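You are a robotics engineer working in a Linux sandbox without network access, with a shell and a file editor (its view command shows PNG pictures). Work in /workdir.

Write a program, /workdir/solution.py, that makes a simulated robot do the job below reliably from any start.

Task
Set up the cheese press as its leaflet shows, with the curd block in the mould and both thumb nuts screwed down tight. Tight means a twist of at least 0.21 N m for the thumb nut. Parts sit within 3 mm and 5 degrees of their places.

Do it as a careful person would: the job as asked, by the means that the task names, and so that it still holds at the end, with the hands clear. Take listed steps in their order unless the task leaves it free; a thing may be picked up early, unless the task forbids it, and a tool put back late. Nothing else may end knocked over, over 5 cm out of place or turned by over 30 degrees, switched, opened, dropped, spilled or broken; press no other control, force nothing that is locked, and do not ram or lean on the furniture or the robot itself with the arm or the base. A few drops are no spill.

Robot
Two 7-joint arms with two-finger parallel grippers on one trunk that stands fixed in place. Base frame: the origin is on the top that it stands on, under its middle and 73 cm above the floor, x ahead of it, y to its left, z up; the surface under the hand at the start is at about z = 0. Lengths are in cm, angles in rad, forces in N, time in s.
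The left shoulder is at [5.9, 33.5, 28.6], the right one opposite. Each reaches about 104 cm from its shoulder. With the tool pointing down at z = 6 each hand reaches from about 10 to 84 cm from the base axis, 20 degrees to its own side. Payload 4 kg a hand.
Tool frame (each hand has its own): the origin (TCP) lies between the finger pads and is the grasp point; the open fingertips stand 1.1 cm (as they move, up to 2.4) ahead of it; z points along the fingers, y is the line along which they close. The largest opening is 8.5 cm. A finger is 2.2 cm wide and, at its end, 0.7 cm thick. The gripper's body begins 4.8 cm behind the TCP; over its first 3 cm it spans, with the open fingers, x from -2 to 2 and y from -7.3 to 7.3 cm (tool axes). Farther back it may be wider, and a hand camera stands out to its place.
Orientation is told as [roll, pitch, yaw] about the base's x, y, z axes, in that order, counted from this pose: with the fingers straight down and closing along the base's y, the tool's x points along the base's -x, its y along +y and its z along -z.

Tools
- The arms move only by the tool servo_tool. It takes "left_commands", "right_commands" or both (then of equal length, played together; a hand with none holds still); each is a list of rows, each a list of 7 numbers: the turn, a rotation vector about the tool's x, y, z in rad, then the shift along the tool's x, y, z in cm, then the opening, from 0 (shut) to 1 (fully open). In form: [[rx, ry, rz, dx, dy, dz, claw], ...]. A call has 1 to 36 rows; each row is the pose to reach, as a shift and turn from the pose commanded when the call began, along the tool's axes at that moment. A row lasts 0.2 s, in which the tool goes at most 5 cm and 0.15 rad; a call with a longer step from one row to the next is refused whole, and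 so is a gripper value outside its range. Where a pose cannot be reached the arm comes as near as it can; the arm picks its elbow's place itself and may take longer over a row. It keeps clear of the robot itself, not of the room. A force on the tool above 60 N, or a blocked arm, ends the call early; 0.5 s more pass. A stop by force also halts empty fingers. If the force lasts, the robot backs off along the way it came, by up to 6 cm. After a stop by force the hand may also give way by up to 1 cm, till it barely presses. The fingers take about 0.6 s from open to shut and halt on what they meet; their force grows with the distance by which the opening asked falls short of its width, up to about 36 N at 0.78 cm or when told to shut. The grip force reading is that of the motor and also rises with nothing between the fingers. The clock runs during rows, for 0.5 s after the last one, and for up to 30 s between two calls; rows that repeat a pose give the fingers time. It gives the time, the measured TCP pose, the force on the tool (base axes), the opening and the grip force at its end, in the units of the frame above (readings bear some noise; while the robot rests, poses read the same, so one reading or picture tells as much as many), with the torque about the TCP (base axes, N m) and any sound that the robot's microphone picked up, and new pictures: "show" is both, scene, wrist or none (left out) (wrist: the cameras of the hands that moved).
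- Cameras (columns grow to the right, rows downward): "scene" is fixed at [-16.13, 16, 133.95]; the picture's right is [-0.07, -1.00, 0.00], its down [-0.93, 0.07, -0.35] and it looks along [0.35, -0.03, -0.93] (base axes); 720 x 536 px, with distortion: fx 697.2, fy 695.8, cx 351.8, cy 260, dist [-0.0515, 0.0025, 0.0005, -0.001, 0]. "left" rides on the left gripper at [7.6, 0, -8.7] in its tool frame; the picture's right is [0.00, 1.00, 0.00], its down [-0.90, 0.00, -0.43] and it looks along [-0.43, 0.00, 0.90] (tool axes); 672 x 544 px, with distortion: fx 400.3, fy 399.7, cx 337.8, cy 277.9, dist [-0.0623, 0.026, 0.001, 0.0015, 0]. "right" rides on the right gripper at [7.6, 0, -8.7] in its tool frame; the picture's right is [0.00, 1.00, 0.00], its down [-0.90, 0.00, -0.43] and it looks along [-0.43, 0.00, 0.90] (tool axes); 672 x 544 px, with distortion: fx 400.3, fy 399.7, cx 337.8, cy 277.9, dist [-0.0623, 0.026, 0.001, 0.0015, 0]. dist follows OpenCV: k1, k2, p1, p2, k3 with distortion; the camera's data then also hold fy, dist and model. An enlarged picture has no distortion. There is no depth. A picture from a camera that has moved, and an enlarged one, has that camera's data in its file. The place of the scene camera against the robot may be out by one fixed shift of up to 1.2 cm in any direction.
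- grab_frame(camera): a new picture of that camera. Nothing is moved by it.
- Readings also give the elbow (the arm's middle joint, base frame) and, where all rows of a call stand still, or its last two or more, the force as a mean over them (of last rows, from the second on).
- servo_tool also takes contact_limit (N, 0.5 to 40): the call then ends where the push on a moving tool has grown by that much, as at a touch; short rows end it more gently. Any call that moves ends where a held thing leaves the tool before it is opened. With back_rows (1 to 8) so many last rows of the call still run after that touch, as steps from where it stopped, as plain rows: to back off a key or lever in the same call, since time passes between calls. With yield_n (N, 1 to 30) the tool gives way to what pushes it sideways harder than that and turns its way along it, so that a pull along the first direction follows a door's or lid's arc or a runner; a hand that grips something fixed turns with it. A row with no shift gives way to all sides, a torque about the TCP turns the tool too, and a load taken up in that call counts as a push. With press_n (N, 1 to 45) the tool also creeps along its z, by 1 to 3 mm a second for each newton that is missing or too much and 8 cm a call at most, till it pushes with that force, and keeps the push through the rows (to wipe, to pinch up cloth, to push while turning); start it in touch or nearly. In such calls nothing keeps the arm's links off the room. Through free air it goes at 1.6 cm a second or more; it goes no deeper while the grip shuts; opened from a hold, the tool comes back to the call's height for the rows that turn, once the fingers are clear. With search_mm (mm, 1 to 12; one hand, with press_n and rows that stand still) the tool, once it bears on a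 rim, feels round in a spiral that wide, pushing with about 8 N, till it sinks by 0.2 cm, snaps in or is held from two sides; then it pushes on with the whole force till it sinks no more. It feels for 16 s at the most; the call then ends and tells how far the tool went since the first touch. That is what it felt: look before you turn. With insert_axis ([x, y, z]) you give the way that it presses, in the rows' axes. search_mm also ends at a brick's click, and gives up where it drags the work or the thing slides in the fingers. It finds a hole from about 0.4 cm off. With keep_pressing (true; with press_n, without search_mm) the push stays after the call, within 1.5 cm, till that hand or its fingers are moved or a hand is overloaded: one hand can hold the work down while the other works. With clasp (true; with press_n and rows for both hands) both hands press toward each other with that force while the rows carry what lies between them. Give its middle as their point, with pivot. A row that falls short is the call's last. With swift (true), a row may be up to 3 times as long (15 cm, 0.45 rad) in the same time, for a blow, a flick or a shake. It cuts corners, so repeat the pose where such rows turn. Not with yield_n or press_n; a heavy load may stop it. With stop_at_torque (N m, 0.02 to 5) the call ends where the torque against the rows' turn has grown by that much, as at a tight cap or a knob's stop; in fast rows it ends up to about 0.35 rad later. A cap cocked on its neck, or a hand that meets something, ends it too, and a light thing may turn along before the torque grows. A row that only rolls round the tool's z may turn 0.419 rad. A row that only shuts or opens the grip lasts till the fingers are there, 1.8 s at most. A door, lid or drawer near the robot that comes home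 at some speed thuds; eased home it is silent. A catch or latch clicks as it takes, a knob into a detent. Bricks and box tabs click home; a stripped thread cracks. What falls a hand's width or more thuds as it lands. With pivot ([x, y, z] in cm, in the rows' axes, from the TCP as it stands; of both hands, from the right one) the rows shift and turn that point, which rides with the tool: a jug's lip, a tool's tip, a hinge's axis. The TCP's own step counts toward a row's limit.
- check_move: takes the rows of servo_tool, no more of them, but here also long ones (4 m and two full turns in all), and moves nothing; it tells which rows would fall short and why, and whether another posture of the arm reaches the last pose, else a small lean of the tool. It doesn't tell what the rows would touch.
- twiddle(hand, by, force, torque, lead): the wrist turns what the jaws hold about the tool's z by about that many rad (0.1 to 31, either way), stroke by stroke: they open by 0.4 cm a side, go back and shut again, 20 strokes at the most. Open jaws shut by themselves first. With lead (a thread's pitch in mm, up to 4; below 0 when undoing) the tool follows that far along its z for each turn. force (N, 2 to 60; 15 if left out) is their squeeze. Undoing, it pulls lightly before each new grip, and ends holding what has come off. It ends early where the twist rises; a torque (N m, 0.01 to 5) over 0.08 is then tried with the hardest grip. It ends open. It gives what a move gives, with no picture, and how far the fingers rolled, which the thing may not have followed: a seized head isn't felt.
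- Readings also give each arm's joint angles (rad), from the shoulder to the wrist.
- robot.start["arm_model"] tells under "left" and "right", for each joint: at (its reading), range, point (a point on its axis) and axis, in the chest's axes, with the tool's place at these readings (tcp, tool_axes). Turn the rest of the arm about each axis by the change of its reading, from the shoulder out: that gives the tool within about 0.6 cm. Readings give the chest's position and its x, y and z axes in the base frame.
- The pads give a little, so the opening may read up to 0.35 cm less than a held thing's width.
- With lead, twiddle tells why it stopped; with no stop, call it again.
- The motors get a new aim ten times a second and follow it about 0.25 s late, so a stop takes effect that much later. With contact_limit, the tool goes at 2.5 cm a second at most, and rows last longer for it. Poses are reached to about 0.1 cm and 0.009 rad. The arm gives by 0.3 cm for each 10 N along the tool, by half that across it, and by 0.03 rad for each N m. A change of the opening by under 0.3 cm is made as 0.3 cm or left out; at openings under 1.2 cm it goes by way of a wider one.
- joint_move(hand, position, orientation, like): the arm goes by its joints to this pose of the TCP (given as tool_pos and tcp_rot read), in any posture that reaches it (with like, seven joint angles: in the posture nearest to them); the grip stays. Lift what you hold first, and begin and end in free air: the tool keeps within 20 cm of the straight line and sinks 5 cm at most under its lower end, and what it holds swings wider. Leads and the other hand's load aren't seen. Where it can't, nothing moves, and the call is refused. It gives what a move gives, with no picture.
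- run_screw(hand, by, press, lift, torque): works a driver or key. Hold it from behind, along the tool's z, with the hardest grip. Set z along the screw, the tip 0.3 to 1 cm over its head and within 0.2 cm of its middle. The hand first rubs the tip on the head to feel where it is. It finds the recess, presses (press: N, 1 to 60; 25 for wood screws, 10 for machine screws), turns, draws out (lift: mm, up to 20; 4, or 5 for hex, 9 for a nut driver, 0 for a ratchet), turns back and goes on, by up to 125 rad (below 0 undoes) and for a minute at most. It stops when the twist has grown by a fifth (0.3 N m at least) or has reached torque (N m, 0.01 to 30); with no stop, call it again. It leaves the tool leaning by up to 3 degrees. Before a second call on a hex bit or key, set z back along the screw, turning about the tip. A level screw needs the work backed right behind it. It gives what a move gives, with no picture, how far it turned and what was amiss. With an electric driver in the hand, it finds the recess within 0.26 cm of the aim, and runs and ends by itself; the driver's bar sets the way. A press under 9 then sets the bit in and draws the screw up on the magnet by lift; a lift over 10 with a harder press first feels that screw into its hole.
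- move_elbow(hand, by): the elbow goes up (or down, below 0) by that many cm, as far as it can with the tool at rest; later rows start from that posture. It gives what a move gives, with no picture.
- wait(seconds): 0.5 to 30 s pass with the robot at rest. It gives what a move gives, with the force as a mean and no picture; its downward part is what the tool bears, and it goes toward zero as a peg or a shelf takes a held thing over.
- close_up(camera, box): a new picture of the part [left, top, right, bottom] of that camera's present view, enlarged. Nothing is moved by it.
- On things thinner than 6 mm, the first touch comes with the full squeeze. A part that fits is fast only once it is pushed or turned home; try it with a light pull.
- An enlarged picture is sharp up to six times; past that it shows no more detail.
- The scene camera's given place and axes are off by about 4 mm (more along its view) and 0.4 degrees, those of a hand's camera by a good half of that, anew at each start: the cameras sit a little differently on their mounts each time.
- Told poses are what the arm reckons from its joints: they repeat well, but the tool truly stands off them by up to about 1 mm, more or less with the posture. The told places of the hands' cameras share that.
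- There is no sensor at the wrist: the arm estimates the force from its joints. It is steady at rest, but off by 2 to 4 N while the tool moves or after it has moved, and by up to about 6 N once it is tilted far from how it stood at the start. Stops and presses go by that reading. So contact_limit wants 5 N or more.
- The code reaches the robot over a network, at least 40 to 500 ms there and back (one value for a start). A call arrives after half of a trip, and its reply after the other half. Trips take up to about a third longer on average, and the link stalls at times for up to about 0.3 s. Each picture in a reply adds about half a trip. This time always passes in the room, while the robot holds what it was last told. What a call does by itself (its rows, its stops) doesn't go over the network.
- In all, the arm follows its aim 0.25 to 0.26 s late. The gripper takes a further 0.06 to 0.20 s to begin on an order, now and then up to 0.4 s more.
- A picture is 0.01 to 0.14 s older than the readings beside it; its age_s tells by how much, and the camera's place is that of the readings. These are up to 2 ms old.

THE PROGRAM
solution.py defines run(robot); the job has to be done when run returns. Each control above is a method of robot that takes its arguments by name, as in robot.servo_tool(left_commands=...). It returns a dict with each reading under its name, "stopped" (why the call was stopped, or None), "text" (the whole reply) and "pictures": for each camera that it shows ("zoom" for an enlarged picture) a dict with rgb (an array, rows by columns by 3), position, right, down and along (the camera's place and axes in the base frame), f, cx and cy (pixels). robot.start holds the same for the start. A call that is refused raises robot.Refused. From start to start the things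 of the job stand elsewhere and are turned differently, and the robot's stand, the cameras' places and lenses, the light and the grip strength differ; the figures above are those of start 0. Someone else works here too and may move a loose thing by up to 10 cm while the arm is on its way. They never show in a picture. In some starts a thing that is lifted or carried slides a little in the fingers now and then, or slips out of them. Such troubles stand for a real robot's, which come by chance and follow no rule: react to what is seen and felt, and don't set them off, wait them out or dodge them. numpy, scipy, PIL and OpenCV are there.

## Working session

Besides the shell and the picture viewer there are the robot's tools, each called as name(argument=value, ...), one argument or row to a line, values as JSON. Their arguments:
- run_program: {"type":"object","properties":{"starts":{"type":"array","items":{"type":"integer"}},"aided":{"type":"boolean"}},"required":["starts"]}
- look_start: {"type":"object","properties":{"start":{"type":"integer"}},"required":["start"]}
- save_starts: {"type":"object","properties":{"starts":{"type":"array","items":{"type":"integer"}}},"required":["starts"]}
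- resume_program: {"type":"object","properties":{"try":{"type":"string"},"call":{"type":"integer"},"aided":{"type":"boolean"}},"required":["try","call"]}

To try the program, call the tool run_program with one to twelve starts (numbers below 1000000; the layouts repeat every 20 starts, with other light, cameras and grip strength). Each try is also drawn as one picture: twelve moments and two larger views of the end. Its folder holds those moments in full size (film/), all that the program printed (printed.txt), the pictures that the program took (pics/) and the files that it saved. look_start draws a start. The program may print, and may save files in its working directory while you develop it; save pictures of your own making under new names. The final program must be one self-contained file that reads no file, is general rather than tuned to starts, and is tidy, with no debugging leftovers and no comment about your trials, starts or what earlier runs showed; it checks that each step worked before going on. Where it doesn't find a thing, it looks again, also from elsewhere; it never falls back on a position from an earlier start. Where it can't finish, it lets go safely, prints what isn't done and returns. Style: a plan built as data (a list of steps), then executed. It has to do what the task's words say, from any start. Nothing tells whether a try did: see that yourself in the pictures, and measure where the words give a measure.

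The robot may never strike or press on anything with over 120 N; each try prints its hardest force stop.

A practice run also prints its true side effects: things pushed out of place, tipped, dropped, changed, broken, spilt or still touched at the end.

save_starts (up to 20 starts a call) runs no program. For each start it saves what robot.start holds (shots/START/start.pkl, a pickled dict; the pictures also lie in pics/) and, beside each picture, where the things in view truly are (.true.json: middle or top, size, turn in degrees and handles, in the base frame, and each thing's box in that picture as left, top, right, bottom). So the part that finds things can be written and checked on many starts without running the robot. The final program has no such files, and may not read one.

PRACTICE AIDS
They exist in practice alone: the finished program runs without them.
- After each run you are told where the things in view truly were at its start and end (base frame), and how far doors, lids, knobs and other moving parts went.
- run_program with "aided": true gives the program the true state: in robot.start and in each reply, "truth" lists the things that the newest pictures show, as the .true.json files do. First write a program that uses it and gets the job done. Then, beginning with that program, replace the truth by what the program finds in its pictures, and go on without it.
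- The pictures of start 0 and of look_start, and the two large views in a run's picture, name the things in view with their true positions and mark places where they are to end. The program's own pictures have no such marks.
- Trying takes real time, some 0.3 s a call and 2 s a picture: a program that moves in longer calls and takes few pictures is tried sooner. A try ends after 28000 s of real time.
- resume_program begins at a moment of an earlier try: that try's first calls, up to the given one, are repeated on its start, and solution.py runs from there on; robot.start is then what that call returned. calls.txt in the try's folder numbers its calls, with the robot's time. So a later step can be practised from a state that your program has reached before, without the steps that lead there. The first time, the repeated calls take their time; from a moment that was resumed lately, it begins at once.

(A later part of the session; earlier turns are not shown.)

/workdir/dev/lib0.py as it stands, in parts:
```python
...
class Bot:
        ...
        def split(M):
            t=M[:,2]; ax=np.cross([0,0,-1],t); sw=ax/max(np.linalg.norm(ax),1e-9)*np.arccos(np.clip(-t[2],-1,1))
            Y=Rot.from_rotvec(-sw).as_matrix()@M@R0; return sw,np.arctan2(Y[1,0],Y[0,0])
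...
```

View /workdir/dev/hand054.png

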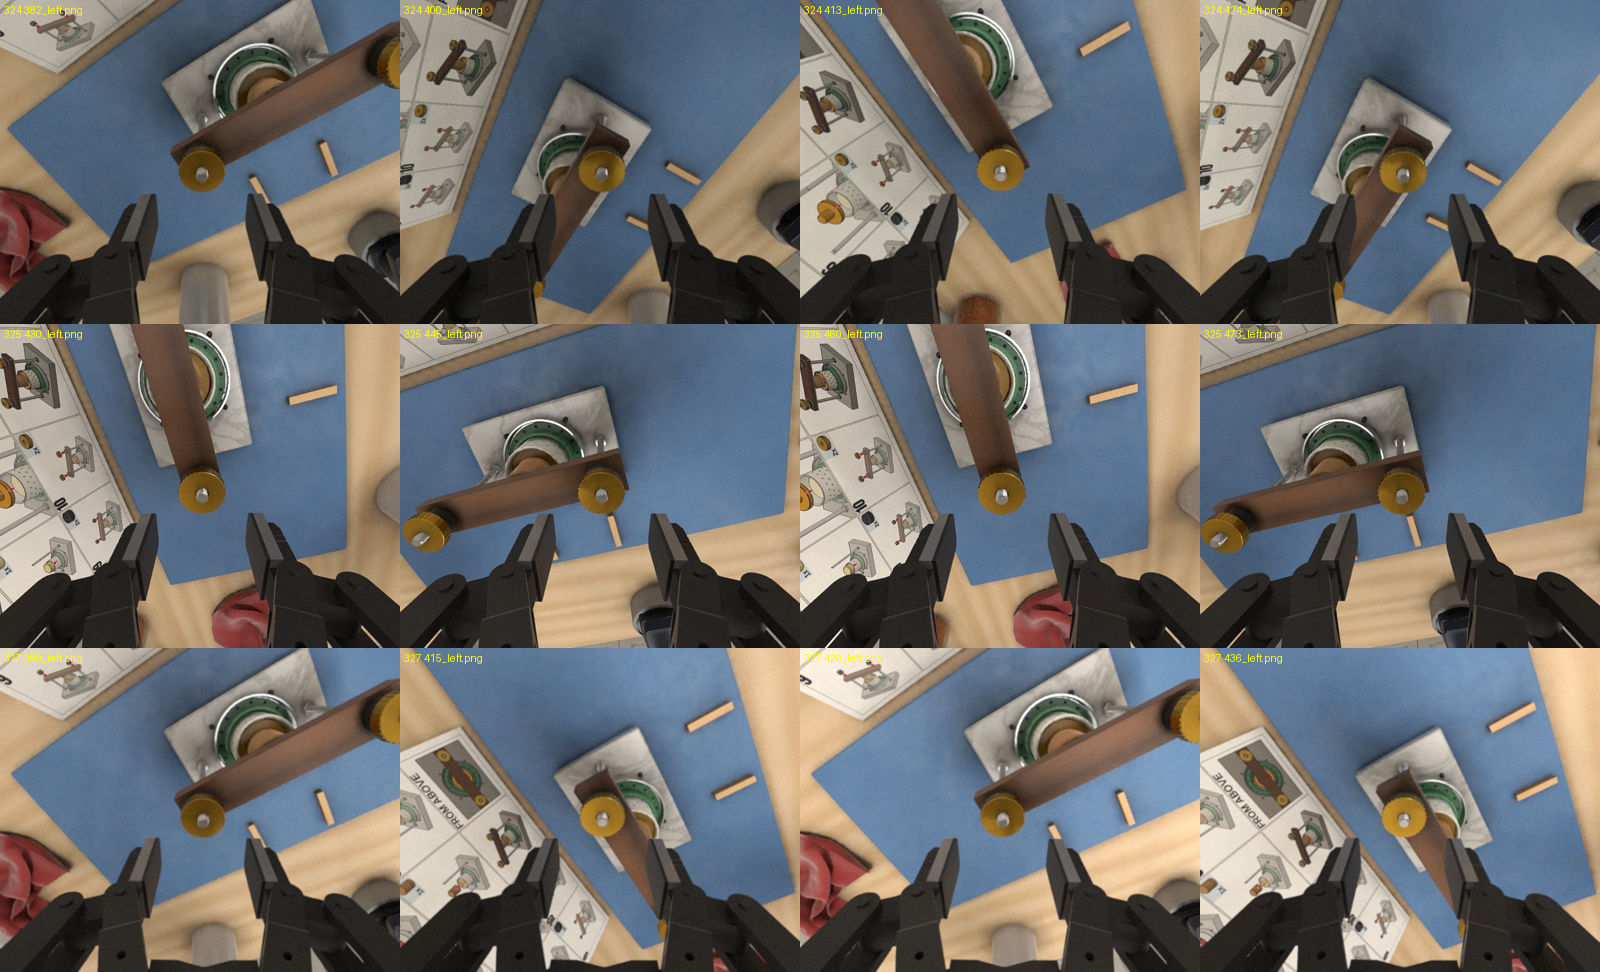

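run_program(
  starts=[328,329,330,331,332,333,334,335,336,337,338,339],
)

```text
start 328: the program ran to its end; ended at 1377 s after 383 calls; force stops 0; side effects: none; picture: runs/055_start328/film.png
truly, at the start (base frame, cm): whey dish middle [44.5, 34.0, 1.9], turned -90.0 degrees; draining stand middle [22.8, 35.9, 2.2], turned -33.0 degrees; cheese mould middle [48.3, -6.8, 3.8], turned -146.0 degrees; curd block middle [43.4, -16.4, 3.0], turned 116.0 degrees; mould lid middle [37.3, -1.6, 2.4], turned -63.0 degrees; pressing block middle [34.3, -16.1, 3.0], turned -62.0 degrees; cross bar middle [25.5, 14.0, 3.0], turned -90.0 degrees; spacer collar middle [30.1, 10.5, 1.6], turned -130.0 degrees; spacer collar middle [29.5, -6.5, 1.6], turned -90.0 degrees; thumb nut middle [16.1, -5.0, 0.8], turned -2.0 degrees; thumb nut middle [26.9, -12.6, 1.8], turned 30.0 degrees; lid middle [66.5, -28.0, 16.7], turned -90.0 degrees; cheese press base middle [40.5, 14.0, 10.3], turned -90.0 degrees; blue work board middle [37.0, 14.0, 1.1], turned -90.0 degrees; cheese press leaflet middle [64.5, 14.0, 13.3], turned -90.0 degrees; teal t-shirt middle [38.8, -31.0, 3.2], its own corners (two of the hem, then the upper outer ends) [[30.9, -31.5, 0.1], [38.1, -30.7, 0.1], [43.7, -40.9, 0.1], [33.3, -23.4, 0.1]], the middle of its top edge [47.2, -33.3, 0.5], 20% lying open
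truly, at the end (base frame, cm): whey dish middle [40.5, 14.0, 4.8], turned -90.0 degrees; draining stand middle [40.4, 14.0, 5.5], turned -168.0 degrees; cheese mould middle [40.5, 14.1, 7.6], turned -146.0 degrees; mould lid middle [40.5, 14.0, 10.2], turned -33.0 degrees; pressing block middle [40.5, 14.0, 12.4], turned 71.0 degrees; cross bar middle [40.4, 14.0, 15.2], turned -90.0 degrees; spacer collar middle [40.4, 6.8, 16.7], turned -134.0 degrees; spacer collar middle [40.5, 21.2, 16.6], turned -42.0 degrees; thumb nut middle [40.5, 21.2, 17.9], turned 170.0 degrees; thumb nut middle [40.5, 6.8, 18.0], turned 59.0 degrees; teal t-shirt middle [38.8, -31.0, 3.2], its own corners (two of the hem, then the upper outer ends) [[30.9, -31.5, 0.1], [38.1, -30.7, 0.1], [43.7, -40.9, 0.1], [33.3, -23.4, 0.1]], the middle of its top edge [47.2, -33.3, 0.5], 20% lying open; red napkin middle [36.5, 64.8, 1.7], its own corners [[34.4, 75.2, 0.1], [27.1, 63.6, 0.5], [35.6, 50.4, 2.6], [46.7, 70.4, 0.1]], 35% lying open; lid middle [66.5, 56.0, 16.7], turned -90.0 degrees; lid middle [66.5, 71.0, 16.7], turned -90.0 degrees
The cheese press is set up and both thumb nuts are tight.

start 329: the program ran to its end; ended at 1375 s after 389 calls; force stops 0; side effects: none; picture: runs/055_start329/film.png
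truly, at the start (base frame, cm): whey dish middle [43.0, 43.4, 1.9], turned -173.0 degrees; draining stand middle [30.8, 47.2, 2.2], turned 11.0 degrees; cheese mould middle [49.6, 8.8, 3.8], turned 179.0 degrees; curd block middle [48.3, -0.3, 3.0], turned 34.0 degrees; mould lid middle [37.9, 7.0, 2.4], turned 77.0 degrees; pressing block middle [35.3, -2.9, 3.0], turned -123.0 degrees; cross bar middle [25.5, 24.0, 3.0], turned -90.0 degrees; spacer collar middle [21.5, 9.7, 1.6], turned -123.0 degrees; spacer collar middle [29.5, 3.5, 1.6], turned -90.0 degrees; thumb nut middle [24.2, 4.0, 1.8], turned -90.0 degrees; thumb nut middle [27.2, -7.5, 1.8], turned 178.0 degrees; lid middle [66.5, 66.0, 16.7], turned -90.0 degrees; cheese press leaflet middle [64.5, 24.0, 13.3], turned -90.0 degrees; cheese press base middle [40.5, 24.0, 10.3], turned -90.0 degrees; glass storage jar middle [66.5, 66.0, 8.2], turned -90.0 degrees; blue work board middle [37.0, 24.0, 1.1], turned -90.0 degrees
truly, at the end (base frame, cm): whey dish middle [40.5, 23.9, 4.8], turned 172.0 degrees; draining stand middle [40.5, 24.0, 5.5], turned 71.0 degrees; cheese mould middle [40.5, 24.0, 7.6], turned -106.0 degrees; mould lid middle [40.6, 24.1, 10.2], turned 76.0 degrees; pressing block middle [40.5, 24.1, 12.4], turned -109.0 degrees; cross bar middle [40.5, 24.1, 15.2], turned -90.0 degrees; spacer collar middle [40.4, 16.8, 16.7], turned 146.0 degrees; spacer collar middle [40.5, 31.2, 16.6], turned -46.0 degrees; thumb nut middle [40.5, 31.2, 17.9], turned 84.0 degrees; thumb nut middle [40.5, 16.8, 18.0], turned -121.0 degrees; teal t-shirt middle [38.8, -21.0, 3.2], its own corners (two of the hem, then the upper outer ends) [[30.9, -21.5, 0.1], [38.1, -20.7, 0.1], [43.7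, -30.9, 0.1], [33.3, -13.4, 0.1]], the middle of its top edge [47.2, -23.3, 0.5], 20% lying open; red napkin middle [36.5, 74.8, 1.7], its own corners [[34.4, 85.2, 0.1], [27.1, 73.6, 0.5], [35.6, 60.4, 2.6], [46.7, 80.4, 0.1]], 35% lying open; lid middle [66.5, 66.0, 16.7], turned -90.0 degrees
The cheese press is set up and both thumb nuts are tight.

start 330: the program ran to its end; ended at 1368 s after 373 calls; force stops 0; side effects: none; picture: runs/055_start330/film.png
truly, at the start (base frame, cm): whey dish middle [42.2, 44.1, 1.9], turned 101.0 degrees; draining stand middle [21.9, 44.9, 2.2], turned -100.0 degrees; cheese mould middle [47.1, 8.6, 3.8], turned -7.0 degrees; curd block middle [48.2, -2.4, 3.0], turned -66.0 degrees; mould lid middle [36.5, 8.5, 2.4], turned -90.0 degrees; pressing block middle [36.8, -5.1, 3.0], turned -90.0 degrees; cross bar middle [25.5, 24.0, 3.0], turned -90.0 degrees; spacer collar middle [12.0, 11.7, 0.6], turned -90.0 degrees; spacer collar middle [23.7, 2.8, 1.6], turned -21.0 degrees; thumb nut middle [16.9, 3.0, 0.8], turned 83.0 degrees; thumb nut middle [25.5, -6.9, 1.8], turned 31.0 degrees; lid middle [66.5, 66.0, 16.7], turned -90.0 degrees; glass storage jar middle [66.5, 66.0, 8.2], turned -90.0 degrees; lid middle [66.5, 81.0, 16.7], turned -90.0 degrees; teal t-shirt middle [38.8, -21.0, 3.2], its own corners (two of the hem, then the upper outer ends) [[30.9, -21.5, 0.1], [38.1, -20.7, 0.1], [43.7, -30.9, 0.1], [33.3, -13.4, 0.1]], the middle of its top edge [47.2, -23.3, 0.5], 20% lying open; red napkin middle [36.5, 74.8, 1.7], its own corners [[34.4, 85.2, 0.1], [27.1, 73.6, 0.5], [35.6, 60.4, 2.6], [46.7, 80.4, 0.1]], 35% lying open
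truly, at the end (base frame, cm): whey dish middle [40.5, 24.0, 4.8], turned 85.0 degrees; draining stand middle [40.6, 24.0, 5.5], turned 171.0 degrees; cheese mould middle [40.5, 24.1, 7.6], turned -21.0 degrees; mould lid middle [40.5, 24.1, 10.2], turned -15.0 degrees; pressing block middle [40.4, 24.0, 12.4], turned -1.0 degrees; cross bar middle [40.4, 24.1, 15.2], turned -90.0 degrees; spacer collar middle [40.5, 31.3, 16.6], turned 175.0 degrees; spacer collar middle [40.4, 16.9, 16.7], turned -129.0 degrees; thumb nut middle [40.4, 16.8, 18.0], turned 172.0 degrees; thumb nut middle [40.5, 31.2, 17.9], turned -155.0 degrees; teal t-shirt middle [38.8, -21.0, 3.2], its own corners (two of the hem, then the upper outer ends) [[30.9, -21.5, 0.1], [38.1, -20.7, 0.1], [43.7, -30.9, 0.1], [33.3, -13.4, 0.1]], the middle of its top edge [47.2, -23.3, 0.5], 20% lying open; red napkin middle [36.5, 74.8, 1.7], its own corners [[34.4, 85.2, 0.1], [27.1, 73.6, 0.5], [35.6, 60.4, 2.6], [46.7, 80.4, 0.1]], 35% lying open; lid middle [66.5, 66.0, 16.7], turned -90.0 degrees
The cheese press is set up and both thumb nuts are tight.

start 331: the program ran to its end; ended at 1440 s after 369 calls; force stops 0; side effects: none; picture: runs/055_start331/film.png
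truly, at the start (base frame, cm): whey dish middle [34.6, 32.8, 1.9], turned -94.0 degrees; draining stand middle [21.5, 34.4, 2.2], turned -171.0 degrees; cheese mould middle [40.5, -1.5, 3.8], turned -90.0 degrees; curd block middle [49.6, -14.8, 2.7], turned -64.0 degrees; mould lid middle [45.7, 9.0, 2.4], turned -88.0 degrees; pressing block middle [41.5, -11.9, 3.0], turned -44.0 degrees; cross bar middle [20.5, 14.0, 3.0], turned -90.0 degrees; spacer collar middle [10.0, 2.6, 0.6], turned 160.0 degrees; spacer collar middle [25.4, -7.3, 1.6], turned 86.0 degrees; thumb nut middle [16.1, -6.4, 1.8], turned 50.0 degrees; thumb nut middle [12.9, -21.3, 0.8], turned 15.0 degrees; lid middle [61.5, -28.0, 16.7], turned -90.0 degrees; cheese press base middle [35.5, 14.0, 10.3], turned -90.0 degrees; glass storage jar middle [61.5, -28.0, 8.2], turned -90.0 degrees; cheese press leaflet middle [59.5, 14.0, 13.3], turned -90.0 degrees; teal t-shirt middle [33.8, -31.1, 3.2], its own corners (two of the hem, then the upper outer ends) [[25.9, -31.5, 0.1], [33.1, -30.7, 0.1], [38.7, -40.9, 0.1], [28.3, -23.4, 0.1]], the middle of its top edge [42.2, -33.3, 0.5], 20% lying open
truly, at the end (base frame, cm): whey dish middle [35.5, 14.0, 4.8], turned -155.0 degrees; draining stand middle [35.5, 14.0, 5.5], turned 159.0 degrees; cheese mould middle [35.4, 14.0, 7.6], turned -91.0 degrees; mould lid middle [35.5, 14.0, 10.2], turned -178.0 degrees; pressing block middle [35.5, 14.1, 12.4], turned -14.0 degrees; cross bar middle [35.4, 14.1, 15.2], turned -90.0 degrees; spacer collar middle [35.5, 21.1, 16.6], turned 127.0 degrees; spacer collar middle [35.4, 6.8, 16.7], turned 119.0 degrees; thumb nut middle [35.4, 6.8, 18.0], turned 79.0 degrees; thumb nut middle [35.5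, 21.2, 17.9], turned -18.0 degrees; teal t-shirt middle [33.8, -31.1, 3.2], its own corners (two of the hem, then the upper outer ends) [[25.9, -31.5, 0.1], [33.1, -30.7, 0.1], [38.7, -40.9, 0.1], [28.3, -23.4, 0.1]], the middle of its top edge [42.2, -33.3, 0.5], 20% lying open; red napkin middle [31.5, 64.8, 1.7], its own corners [[29.4, 75.2, 0.1], [22.2, 63.5, 0.5], [30.6, 50.4, 2.6], [41.7, 70.4, 0.1]], 35% lying open; lid middle [61.5, -28.0, 16.7], turned -90.0 degrees; glass storage jar middle [61.5, 56.0, 8.2], turned -90.0 degrees; glass storage jar middle [61.5, -43.0, 8.2], turned -90.0 degrees; glass storage jar middle [61.5, -28.0, 8.2], turned -90.0 degrees
The cheese press is set up and both thumb nuts are tight.

start 332: the program ran to its end; ended at 1504 s after 370 calls; force stops 0; side effects: none; picture: runs/055_start332/film.png
truly, at the start (base frame, cm): whey dish middle [44.5, 34.0, 1.9], turned -90.0 degrees; draining stand middle [28.6, 39.7, 2.2], turned 114.0 degrees; cheese mould middle [47.1, -3.0, 3.8], turned 89.0 degrees; curd block middle [44.0, -16.0, 3.0], turned -123.0 degrees; mould lid middle [38.9, -4.0, 2.4], turned -134.0 degrees; pressing block middle [35.1, -16.2, 3.0], turned -25.0 degrees; cross bar middle [25.5, 14.0, 3.0], turned -90.0 degrees; spacer collar middle [30.6, 7.1, 1.6], turned -48.0 degrees; spacer collar middle [31.4, -6.6, 1.6], turned -5.0 degrees; thumb nut middle [24.2, -6.0, 1.8], turned -90.0 degrees; thumb nut middle [16.9, -20.2, 0.8], turned -180.0 degrees; teal t-shirt middle [38.8, -31.1, 3.2], its own corners (two of the hem, then the upper outer ends) [[30.9, -31.5, 0.1], [38.1, -30.7, 0.1], [43.7, -40.9, 0.1], [33.3, -23.4, 0.1]], the middle of its top edge [47.2,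 -33.3, 0.5], 20% lying open; lid middle [66.5, -28.0, 16.7], turned -90.0 degrees; cheese press base middle [40.5, 14.0, 10.3], turned -90.0 degrees; glass storage jar middle [66.5, -28.0, 8.2], turned -90.0 degrees; cheese press leaflet middle [64.5, 14.0, 13.3], turned -90.0 degrees
truly, at the end (base frame, cm): whey dish middle [40.4, 14.0, 4.8], turned -91.0 degrees; draining stand middle [40.5, 14.0, 5.5], turned 39.0 degrees; cheese mould middle [40.5, 14.1, 7.6], turned 89.0 degrees; mould lid middle [40.5, 14.0, 10.2], turned -133.0 degrees; pressing block middle [40.6, 13.9, 12.4], turned 110.0 degrees; cross bar middle [40.4, 14.0, 15.2], turned -90.0 degrees; spacer collar middle [40.4, 6.8, 16.7], turned -152.0 degrees; spacer collar middle [40.5, 21.2, 16.6], turned 45.0 degrees; thumb nut middle [40.5, 6.8, 18.0], turned -60.0 degrees; thumb nut middle [40.4, 21.2, 17.9], turned -155.0 degrees; teal t-shirt middle [38.8, -31.1, 3.2], its own corners (two of the hem, then the upper outer ends) [[30.9, -31.5, 0.1], [38.1, -30.7, 0.1], [43.7, -40.9, 0.1], [33.3, -23.4, 0.1]], the middle of its top edge [47.2, -33.3, 0.5], 20% lying open; red napkin middle [36.5, 64.8, 1.7], its own corners [[34.4, 75.2, 0.1], [27.2, 63.5, 0.5], [35.6, 50.4, 2.6], [46.7, 70.4, 0.1]], 35% lying open; lid middle [66.5, 71.0, 16.7], turned -90.0 degrees
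The cheese press is set up and both thumb nuts are tight.

start 333: the program ran to its end; ended at 1724 s after 479 calls; force stops 0; side effects: none; picture: runs/055_start333/film.png
truly, at the start (base frame, cm): whey dish middle [44.9, 46.5, 1.9], turned 83.0 degrees; draining stand middle [30.1, 52.9, 2.2], turned 124.0 degrees; cheese mould middle [46.8, 9.1, 3.8], turned 156.0 degrees; curd block middle [46.9, -4.4, 3.0], turned -60.0 degrees; mould lid middle [38.1, 5.9, 2.4], turned -76.0 degrees; pressing block middle [33.3, -1.8, 3.0], turned -169.0 degrees; cross bar middle [25.5, 24.0, 3.0], turned -90.0 degrees; spacer collar middle [15.6, 15.0, 0.6], turned 58.0 degrees; spacer collar middle [29.5, 3.5, 1.6], turned -90.0 degrees; thumb nut middle [17.6, 3.9, 0.8], turned -113.0 degrees; thumb nut middle [27.4, -5.1, 1.8], turned -157.0 degrees; cheese press base middle [40.5, 24.0, 10.3], turned -90.0 degrees; cheese press leaflet middle [64.5, 24.0, 13.3], turned -90.0 degrees; lid middle [66.5, 66.0, 16.7], turned -90.0 degrees; blue work board middle [37.0, 24.0, 1.1], turned -90.0 degrees; teal t-shirt middle [38.8, -21.0, 3.2], its own corners (two of the hem, then the upper outer ends) [[30.9, -21.5, 0.1], [38.1, -20.7, 0.1], [43.7, -30.9, 0.1], [33.3, -13.4, 0.1]], the middle of its top edge [47.2, -23.3, 0.5], 20% lying open
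truly, at the end (base frame, cm): whey dish middle [40.5, 24.0, 4.8], turned 97.0 degrees; draining stand middle [40.6, 24.0, 5.5], turned 19.0 degrees; cheese mould middle [40.5, 24.1, 7.6], turned 141.0 degrees; mould lid middle [40.5, 24.0, 10.2], turned -62.0 degrees; pressing block middle [40.5, 24.1, 12.4], turned -155.0 degrees; cross bar middle [40.4, 24.1, 15.2], turned -90.0 degrees; spacer collar middle [40.5, 16.8, 16.7], turned -33.0 degrees; spacer collar middle [40.5, 31.3, 16.6], turned -46.0 degrees; thumb nut middle [40.5, 16.8, 18.0], turned 127.0 degrees; thumb nut middle [40.5, 31.2, 17.9], turned 35.0 degrees; teal t-shirt middle [38.8, -21.0, 3.2], its own corners (two of the hem, then the upper outer ends) [[30.9, -21.5, 0.1], [38.1, -20.7, 0.1], [43.7, -30.9, 0.1], [33.3, -13.4, 0.1]], the middle of its top edge [47.2, -23.3, 0.5], 20% lying open; red napkin middle [36.5, 74.8, 1.7], its own corners [[34.4, 85.2, 0.1], [27.1, 73.6, 0.5], [35.6, 60.4, 2.6], [46.7, 80.4, 0.1]], 35% lying open; lid middle [66.5, 66.0, 16.7], turned -90.0 degrees
cross bar over the rods: the cross bar does not go in
The cheese press is set up and both thumb nuts are tight.

start 334: the program ran to its end; ended at 1448 s after 390 calls; force stops 0; side effects: none; picture: runs/055_start334/film.png
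truly, at the start (base frame, cm): whey dish middle [36.8, 31.4, 1.9], turned -176.0 degrees; draining stand middle [19.7, 29.6, 2.2], turned 123.0 degrees; cheese mould middle [41.0, -9.5, 3.8], turned -102.0 degrees; curd block middle [39.0, -20.6, 3.0], turned -180.0 degrees; mould lid middle [28.1, -5.6, 2.4], turned 12.0 degrees; pressing block middle [31.0, -14.0, 3.0], turned 81.0 degrees; cross bar middle [20.5, 9.0, 3.0], turned -90.0 degrees; spacer collar middle [13.0, -11.2, 0.6], turned 73.0 degrees; thumb nut middle [19.2, -11.0, 1.8], turned -90.0 degrees; thumb nut middle [16.2, -19.6, 1.8], turned 154.0 degrees; cheese press base middle [35.5, 9.0, 10.3], turned -90.0 degrees; cheese press leaflet middle [59.5, 9.0, 13.3], turned -90.0 degrees; lid middle [61.5, -33.0, 16.7], turned -90.0 degrees; blue work board middle [32.0, 9.0, 1.1], turned -90.0 degrees; teal t-shirt middle [33.8, -36.0, 3.2], its own corners (two of the hem, then the upper outer ends) [[25.9, -36.5, 0.1], [33.1, -35.7, 0.1], [38.7, -45.9, 0.1], [28.3, -28.4, 0.1]], the middle of its top edge [42.2, -38.3, 0.5], 20% lying open; glass storage jar middle [61.5, -33.0, 8.2], turned -90.0 degrees
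truly, at the end (base frame, cm): whey dish middle [35.5, 8.9, 4.8], turned -175.0 degrees; draining stand middle [35.5, 9.0, 5.5], turned -177.0 degrees; cheese mould middle [35.6, 9.0, 7.6], turned -102.0 degrees; mould lid middle [35.5, 9.0, 10.2], turned 42.0 degrees; pressing block middle [35.5, 9.0, 12.4], turned -159.0 degrees; cross bar middle [35.5, 9.0, 15.2], turned -90.0 degrees; spacer collar middle [35.5, 16.2, 16.6], turned -11.0 degrees; spacer collar middle [35.4, 1.8, 16.7], turned 23.0 degrees; thumb nut middle [35.5, 1.8, 18.0], turned -60.0 degrees; thumb nut middle [35.5, 16.2, 17.9], turned -30.0 degrees; teal t-shirt middle [33.8, -36.0, 3.2], its own corners (two of the hem, then the upper outer ends) [[25.9, -36.5, 0.1], [33.1, -35.7, 0.1], [38.7, -45.9, 0.1], [28.3, -28.4, 0.1]], the middle of its top edge [42.2, -38.3, 0.5], 20% lying open; red napkin middle [31.5, 59.8, 1.7], its own corners [[29.4, 70.2, 0.1], [22.1, 58.6, 0.5], [30.6, 45.4, 2.6], [41.7, 65.4, 0.1]], 35% lying open; lid middle [61.5, -33.0, 16.7], turned -90.0 degrees; lid middle [61.5, -48.0, 16.7], turned -90.0 degrees; glass storage jar middle [61.5, -33.0, 8.2], turned -90.0 degrees; glass storage jar middle [61.5, -48.0, 8.2], turned -90.0 degrees
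The cheese press is set up and both thumb nuts are tight.

start 335: the program ran to its end; ended at 1510 s after 409 calls; force stops 0; side effects: none; picture: runs/055_start335/film.png
truly, at the start (base frame, cm): whey dish middle [44.5, 34.0, 1.9], turned -90.0 degrees; draining stand middle [30.3, 37.9, 2.2], turned -50.0 degrees; cheese mould middle [48.2, -6.2, 3.8], turned -104.0 degrees; curd block middle [55.1, -15.8, 2.6], turned 13.0 degrees; mould lid middle [36.5, -1.5, 2.4], turned -90.0 degrees; pressing block middle [47.1, -16.1, 3.0], turned 137.0 degrees; cross bar middle [25.5, 14.0, 3.0], turned -90.0 degrees; spacer collar middle [26.6, -1.0, 1.6], turned -15.0 degrees; spacer collar middle [13.8, -6.1, 0.6], turned -20.0 degrees; thumb nut middle [24.2, -6.0, 1.8], turned -90.0 degrees; thumb nut middle [19.0, -17.3, 0.8], turned 64.0 degrees; cheese press leaflet middle [64.6, 15.5, 13.3], turned -90.0 degrees; cheese press base middle [40.5, 14.0, 10.3], turned -90.0 degrees; lid middle [66.5, 56.0, 16.7], turned -90.0 degrees; blue work board middle [37.0, 14.0, 1.1], turned -90.0 degrees; teal t-shirt middle [38.8, -31.1, 3.2], its own corners (two of the hem, then the upper outer ends) [[30.9, -31.5, 0.1], [38.1, -30.7, 0.1], [43.7, -40.9, 0.1], [33.3, -23.4, 0.1]], the middle of its top edge [47.2, -33.3, 0.5], 20% lying open
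truly, at the end (base frame, cm): whey dish middle [40.4, 14.0, 4.8], turned -90.0 degrees; draining stand middle [40.5, 14.0, 5.5], turned -177.0 degrees; cheese mould middle [40.6, 14.0, 7.6], turned -103.0 degrees; mould lid middle [40.6, 14.0, 10.2], turned -74.0 degrees; pressing block middle [40.5, 14.0, 12.4], turned 135.0 degrees; cross bar middle [40.4, 14.0, 15.2], turned -90.0 degrees; spacer collar middle [40.5, 6.9, 16.7], turned -4.0 degrees; spacer collar middle [40.5, 21.2, 16.6], turned 62.0 degrees; thumb nut middle [40.5, 6.8, 18.0], turned -60.0 degrees; thumb nut middle [40.5, 21.2, 17.9], turned 163.0 degrees; teal t-shirt middle [38.8, -31.1, 3.2], its own corners (two of the hem, then the upper outer ends) [[30.9, -31.5, 0.1], [38.1, -30.7, 0.1], [43.7, -40.9, 0.1], [33.3, -23.4, 0.1]], the middle of its top edge [47.2, -33.3, 0.5], 20% lying open; red napkin middle [36.5, 64.8, 1.7], its own corners [[34.4, 75.2, 0.1], [27.2, 63.5, 0.5], [35.6, 50.4, 2.6], [46.7, 70.4, 0.1]], 35% lying open; lid middle [66.5, 56.0, 16.7], turned -90.0 degrees; lid middle [66.5, -28.0, 16.7], turned -90.0 degrees; lid middle [66.5, 71.0, 16.7], turned -90.0 degrees
pressing block over the lid's knob: the right hand was stopped: stopped in row 13 (right hand): the held thing left the tool; the commanded pose is now the measured one
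The cheese press is set up and both thumb nuts are tight.

start 336: the program ran to its end; ended at 1680 s after 476 calls; force stops 0; side effects: none; picture: runs/055_start336/film.png
truly, at the start (base frame, cm): whey dish middle [44.5, 44.0, 1.9], turned -90.0 degrees; draining stand middle [31.3, 47.2, 2.2], turned 172.0 degrees; cheese mould middle [45.5, 8.5, 3.8], turned -90.0 degrees; curd block middle [48.7, -1.5, 3.0], turned -18.0 degrees; mould lid middle [36.5, 8.5, 2.4], turned -90.0 degrees; pressing block middle [38.4, -4.7, 3.0], turned 43.0 degrees; cross bar middle [25.5, 24.0, 3.0], turned -90.0 degrees; spacer collar middle [30.7, 29.8, 1.6], turned 14.0 degrees; spacer collar middle [17.7, 2.8, 0.6], turned -26.0 degrees; thumb nut middle [30.1, 3.1, 1.8], turned -138.0 degrees; thumb nut middle [23.6, -9.9, 1.2], turned -46.0 degrees; teal t-shirt middle [38.8, -21.0, 3.2], its own corners (two of the hem, then the upper outer ends) [[30.9, -21.5, 0.1], [38.1, -20.7, 0.1], [43.7, -30.9, 0.1], [33.3, -13.4, 0.1]], the middle of its top edge [47.2, -23.3, 0.5], 20% lying open; lid middle [66.5, -18.0, 16.7], turned -90.0 degrees; cheese press base middle [40.5, 24.0, 10.3], turned -90.0 degrees; lid middle [66.5, 66.0, 16.7], turned -90.0 degrees; blue work board middle [37.0, 24.0, 1.1], turned -90.0 degrees
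truly, at the end (base frame, cm): whey dish middle [40.4, 24.0, 4.8], turned -120.0 degrees; draining stand middle [40.4, 24.0, 5.5], turned 126.0 degrees; cheese mould middle [40.4, 24.0, 7.6], turned -105.0 degrees; curd block middle [40.5, 23.9, 6.8], turned -17.0 degrees; mould lid middle [40.4, 24.0, 10.2], turned -90.0 degrees; pressing block middle [40.4, 24.0, 12.4], turned 58.0 degrees; cross bar middle [40.4, 24.0, 15.2], turned -90.0 degrees; spacer collar middle [40.4, 16.9, 16.7], turned 36.0 degrees; spacer collar middle [40.4, 31.2, 16.6], turned 154.0 degrees; thumb nut middle [40.5, 31.2, 17.9], turned 25.0 degrees; thumb nut middle [40.5, 16.8, 18.0], turned -82.0 degrees; teal t-shirt middle [38.8, -21.0, 3.2], its own corners (two of the hem, then the upper outer ends) [[30.9, -21.5, 0.1], [38.1, -20.7, 0.1], [43.7, -30.9, 0.1], [33.3, -13.4, 0.1]], the middle of its top edge [47.2, -23.3, 0.5], 20% lying open; red napkin middle [36.5, 74.8, 1.7], its own corners [[34.4, 85.2, 0.1], [27.1, 73.6, 0.5], [35.6, 60.4, 2.6], [46.7, 80.4, 0.1]], 35% lying open; lid middle [66.5, -33.0, 16.7], turned -90.0 degrees; lid middle [66.5, 66.0, 16.7], turned -90.0 degrees
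thumb nut onto a rod: the thumb nut does not go in
The cheese press is set up and both thumb nuts are tight.

start 337: the program ran to its end; ended at 1345 s after 371 calls; force stops 0; side effects: none; picture: runs/055_start337/film.png
truly, at the start (base frame, cm): whey dish middle [44.5, 44.0, 1.9], turned -90.0 degrees; draining stand middle [26.8, 45.8, 2.2], turned 132.0 degrees; cheese mould middle [48.0, 6.5, 3.8], turned 104.0 degrees; curd block middle [47.5, -3.7, 3.0], turned 25.0 degrees; mould lid middle [36.5, 8.5, 2.4], turned -90.0 degrees; pressing block middle [39.9, -4.2, 3.0], turned -146.0 degrees; cross bar middle [25.5, 24.0, 3.0], turned -90.0 degrees; spacer collar middle [30.3, 16.2, 1.6], turned 160.0 degrees; spacer collar middle [29.5, 3.5, 1.6], turned -90.0 degrees; thumb nut middle [24.2, 4.0, 1.8], turned -90.0 degrees; thumb nut middle [24.6, -6.9, 1.8], turned 56.0 degrees; teal t-shirt middle [38.8, -21.1, 3.2], its own corners (two of the hem, then the upper outer ends) [[30.9, -21.5, 0.1], [38.1, -20.7, 0.1], [43.7, -30.9, 0.1], [33.3, -13.4, 0.1]], the middle of its top edge [47.2, -23.3, 0.5], 20% lying open; cheese press base middle [40.5, 24.0, 10.3], turned -90.0 degrees; lid middle [66.5, -18.0, 16.7], turned -90.0 degrees; blue work board middle [37.0, 24.0, 1.1], turned -90.0 degrees; cheese press leaflet middle [64.5, 24.0, 13.3], turned -90.0 degrees
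truly, at the end (base frame, cm): whey dish middle [40.5, 23.9, 4.8], turned -134.0 degrees; draining stand middle [40.6, 24.0, 5.5], turned 42.0 degrees; cheese mould middle [40.6, 23.9, 7.6], turned 89.0 degrees; mould lid middle [40.6, 24.0, 10.2], turned -105.0 degrees; pressing block middle [40.6, 24.0, 12.4], turned -131.0 degrees; cross bar middle [40.4, 24.0, 15.2], turned -90.0 degrees; spacer collar middle [40.4, 16.8, 16.7], turned -106.0 degrees; spacer collar middle [40.5, 31.3, 16.6], turned -46.0 degrees; thumb nut middle [40.5, 31.2, 17.9], turned 85.0 degrees; thumb nut middle [40.5, 16.8, 18.0], turned 71.0 degrees; teal t-shirt middle [38.8, -21.1, 3.2], its own corners (two of the hem, then the upper outer ends) [[30.9, -21.5, 0.1], [38.1, -20.7, 0.1], [43.7, -30.9, 0.1], [33.3, -13.4, 0.1]], the middle of its top edge [47.2, -23.3, 0.5], 20% lying open; red napkin middle [36.5, 74.8, 1.7], its own corners [[34.4, 85.2, 0.1], [27.2, 73.5, 0.5], [35.6, 60.4, 2.6], [46.7, 80.4, 0.1]], 35% lying open; lid middle [66.5, -33.0, 16.7], turned -90.0 degrees; lid middle [66.5, 66.0, 16.7], turned -90.0 degrees
The cheese press is set up and both thumb nuts are tight.

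start 338: the program ran to its end; ended at 1404 s after 390 calls; force stops 0; side effects: none; picture: runs/055_start338/film.png
truly, at the start (base frame, cm): whey dish middle [47.3, 38.8, 1.9], turned 78.0 degrees; draining stand middle [30.5, 46.8, 2.2], turned -5.0 degrees; cheese mould middle [47.9, 3.8, 3.8], turned -69.0 degrees; curd block middle [53.0, -13.5, 3.0], turned -4.0 degrees; mould lid middle [37.1, 0.4, 2.4], turned -54.0 degrees; pressing block middle [46.2, -11.0, 3.0], turned -105.0 degrees; cross bar middle [25.5, 19.0, 3.0], turned -90.0 degrees; spacer collar middle [26.1, 6.1, 1.6], turned 35.0 degrees; spacer collar middle [29.5, -1.5, 1.6], turned -90.0 degrees; thumb nut middle [24.2, -1.0, 1.8], turned -90.0 degrees; thumb nut middle [19.3, -16.9, 0.8], turned 121.0 degrees; cheese press base middle [40.5, 19.0, 10.3], turned -90.0 degrees; teal t-shirt middle [38.8, -26.1, 3.2], its own corners (two of the hem, then the upper outer ends) [[30.9, -26.5, 0.1], [38.1, -25.7, 0.1], [43.7, -35.9, 0.1], [33.3, -18.4, 0.1]], the middle of its top edge [47.2, -28.3, 0.5], 20% lying open; blue work board middle [37.0, 19.0, 1.1], turned -90.0 degrees; lid middle [66.5, -23.0, 16.7], turned -90.0 degrees; cheese press leaflet middle [64.9, 18.7, 13.3], turned -91.0 degrees
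truly, at the end (base frame, cm): whey dish middle [40.5, 18.9, 4.8], turned 20.0 degrees; draining stand middle [40.5, 19.0, 5.5], turned -125.0 degrees; cheese mould middle [40.6, 19.0, 7.6], turned -69.0 degrees; mould lid middle [40.6, 19.0, 10.2], turned -39.0 degrees; pressing block middle [40.6, 19.0, 12.4], turned -61.0 degrees; cross bar middle [40.5, 19.0, 15.2], turned -90.0 degrees; spacer collar middle [40.4, 11.8, 16.7], turned 21.0 degrees; spacer collar middle [40.6, 26.3, 16.6], turned -46.0 degrees; thumb nut middle [40.5, 11.8, 18.0], turned -60.0 degrees; thumb nut middle [40.5, 26.2, 17.9], turned -160.0 degrees; teal t-shirt middle [38.8, -26.1, 3.2], its own corners (two of the hem, then the upper outer ends) [[30.9, -26.5, 0.1], [38.1, -25.7, 0.1], [43.7, -35.9, 0.1], [33.3, -18.4, 0.1]], the middle of its top edge [47.2, -28.3, 0.5], 20% lying open; red napkin middle [36.5, 69.8, 1.7], its own corners [[34.4, 80.2, 0.1], [27.2, 68.5, 0.5], [35.6, 55.4, 2.6], [46.7, 75.4, 0.1]], 35% lying open; lid middle [66.5, 61.0, 16.7], turned -90.0 degrees; lid middle [66.5, -23.0, 16.7], turned -90.0 degrees
whey dish between the pins of the base: the fingers met something on their way to the whey dish
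The cheese press is set up and both thumb nuts are tight.

start 339: the program ran to its end; ended at 1323 s after 348 calls; force stops 0; side effects: none; picture: runs/055_start339/film.png
truly, at the start (base frame, cm): whey dish middle [43.5, 21.7, 1.9], turned -57.0 degrees; draining stand middle [22.4, 22.9, 2.2], turned 149.0 degrees; cheese mould middle [48.6, -11.3, 3.8], turned -96.0 degrees; curd block middle [47.6, -22.6, 3.0], turned -74.0 degrees; mould lid middle [36.5, -11.5, 2.4], turned -90.0 degrees; pressing block middle [39.0, -22.4, 3.0], turned -36.0 degrees; cross bar middle [25.5, 4.0, 3.0], turned -90.0 degrees; spacer collar middle [21.3, -9.5, 1.6], turned -14.0 degrees; spacer collar middle [31.6, -17.8, 1.6], turned 168.0 degrees; thumb nut middle [15.5, -17.2, 0.8], turned 98.0 degrees; lid middle [66.5, -38.0, 16.7], turned -90.0 degrees; cheese press base middle [40.5, 4.0, 10.3], turned -90.0 degrees; blue work board middle [37.0, 4.0, 1.1], turned -90.0 degrees; teal t-shirt middle [38.8, -41.0, 3.2], its own corners (two of the hem, then the upper outer ends) [[30.9, -41.5, 0.1], [38.1, -40.7, 0.1], [43.7, -50.9, 0.1], [33.3, -33.4, 0.1]], the middle of its top edge [47.2, -43.3, 0.5], 20% lying open; glass storage jar middle [66.5, -38.0, 8.2], turned -90.0 degrees; lid middle [66.5, -53.0, 16.7], turned -90.0 degrees
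truly, at the end (base frame, cm): whey dish middle [40.6, 4.1, 4.8], turned -43.0 degrees; draining stand middle [40.6, 4.0, 5.5], turned 13.0 degrees; cheese mould middle [40.6, 4.0, 7.6], turned -66.0 degrees; mould lid middle [40.5, 4.1, 10.2], turned -60.0 degrees; pressing block middle [40.5, 4.1, 12.4], turned -21.0 degrees; cross bar middle [40.5, 4.0, 15.2], turned -90.0 degrees; spacer collar middle [40.4, -3.1, 16.7], turned 1.0 degrees; spacer collar middle [40.6, 11.3, 16.6], turned -69.0 degrees; thumb nut middle [40.5, -3.1, 18.0], turned 128.0 degrees; thumb nut middle [40.6, 11.3, 17.9], turned -112.0 degrees; teal t-shirt middle [38.8, -41.0, 3.2], its own corners (two of the hem, then the upper outer ends) [[30.9, -41.5, 0.1], [38.1, -40.7, 0.1], [43.7, -50.9, 0.1], [33.3, -33.4, 0.1]], the middle of its top edge [47.2, -43.3, 0.5], 20% lying open; red napkin middle [36.5, 54.8, 1.7], its own corners [[34.4, 65.2, 0.1], [27.1, 53.6, 0.5], [35.6, 40.4, 2.6], [46.7, 60.4, 0.1]], 35% lying open; lid middle [66.5, 46.0, 16.7], turned -90.0 degrees
The cheese press is set up and both thumb nuts are tight.
```

```bash
cd /workdir && python - <<'E'
import glob,os
from PIL import Image, ImageDraw
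S=Image.new('RGB',(1600,972))
for i,r in enumerate(sorted(glob.glob('runs/055_start*'))):
    f=sorted(glob.glob(r+'/pics/*_left.png')+glob.glob(r+'/pics/*_right.png'),key=lambda f:int(os.path.basename(f).split('_')[0]))
    im=Image.open(f[-1]).convert('RGB').resize((400,324)); ImageDraw.Draw(im).text((4,4),r[-3:],fill='yellow'); S.paste(im,(i%4*400,i//4*324))
S.save('dev/ends055.png')
for n in (333,336,338):
    r=f'runs/055_start{n}'
    f=sorted(glob.glob(r+'/pics/*_left.png')+glob.glob(r+'/pics/*_right.png'),key=lambda f:int(os.path.basename(f).split('_')[0]))
    print(n,' '.join(os.path.basename(x).split('_')[0]+os.path.basename(x).split('_')[1][0] for x in f))
E
```

```text
333 000l 000r 008l 010l 015r 017r 021r 025r 029r 037l 041l 045l 052l 057l 063l 070l 076l 081l 087l 094l 100l 104l 110l 117l 124l 129l 134l 142l 145l 150l 155l 162l 165l 170l 175l 182l 187r 192r 197r 207r 216r 224r 233r 243r 251r 267r 269r 272r 275r 278r 282r 285r 290r 295r 302r 306r 310r 315r 322r 328l 332l 337l 345l 351r 355r 360r 367r 373l 377l 382l 389l 394l 407l 420l 431l 438l 451l 464l 475l 484l 500l 512l 523l
336 000l 000r 008l 010l 014r 017r 021r 025r 029r 037l 041l 045l 052l 057l 063l 070l 078l 082l 088l 095l 099l 104l 109l 116l 120l 124l 132l 140l 143l 148l 153l 160l 163l 168l 173l 180l 186r 190r 196r 204r 207r 211r 217r 224r 231l 235l 241l 248l 252l 255l 259l 265l 273l 281l 290l 297l 306l 314l 330l 333l 337l 340l 343l 346l 349l 354l 359l 365l 368l 372l 378l 384l 387l 399l 412l 423l 432l 445l 458l 469l 477l 491l 506l 520l
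338 000l 000r 008l 010l 014r 016r 020r 024r 027r 034l 038l 042l 050l 059l 062l 066l 070l 073l 077l 081l 085l 091l 098l 101l 106l 112l 119l 123l 127l 133l 139l 143l 147l 153l 160l 164l 168l 173l 180l 183l 188l 193l 200l 203l 207l 213l 221l 226r 231r 236r 244r 249l 253l 259l 266l 270l 274l 279l 287l 290l 293l 298l 305l 308l 320l 333l 345l 354l 368l 380l 389l 396l 409l 420l 430l
```

View /workdir/dev/ends055.png

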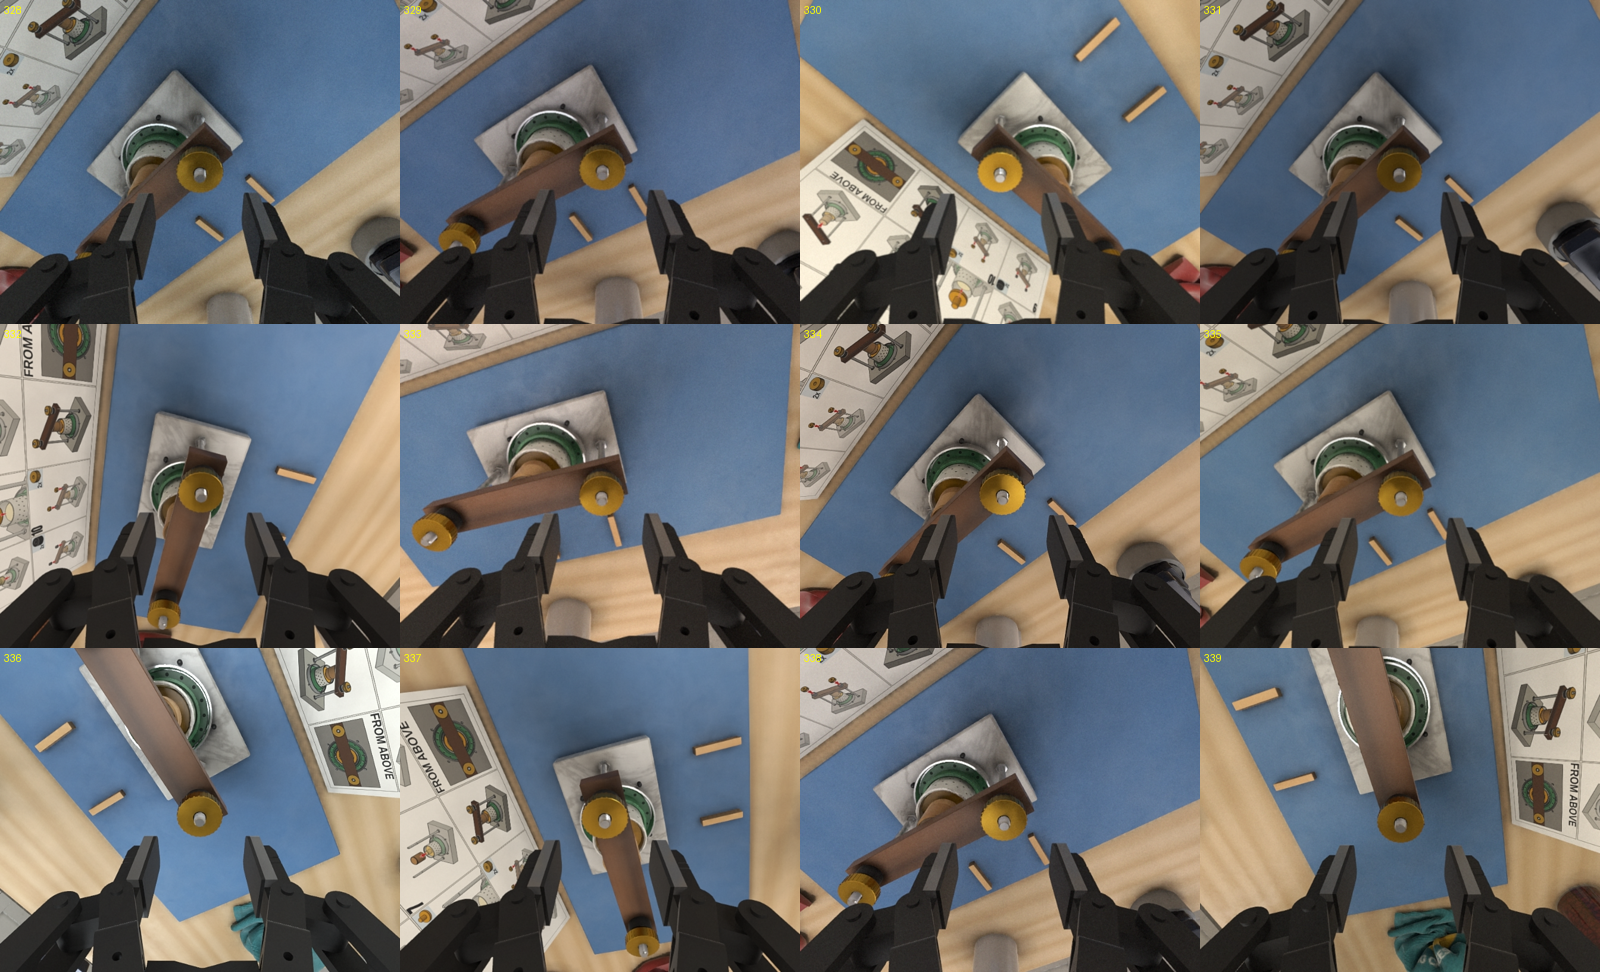

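```bash
cd /workdir && python - <<'E'
from PIL import Image, ImageDraw
rows={333:'187r 192r 197r 207r 251r 295r',336:'248l 252l 255l 259l 265l 314l',338:'050l 059l 062l 066l 077l 081l'}
S=Image.new('RGB',(1800,3*300))
for k,(n,fs) in enumerate(rows.items()):
    for i,x in enumerate(fs.split()):
        im=Image.open(f"runs/055_start{n}/pics/{x[:3]}_{'left' if x[3]=='l' else 'right'}.png").convert('RGB').crop((86,30,586,530)).resize((300,300)); ImageDraw.Draw(im).text((4,4),f'{n} {x}',fill='red'); S.paste(im,(i*300,k*300))
S.save('dev/retry055.png')
E
```

```text
(no output)
```

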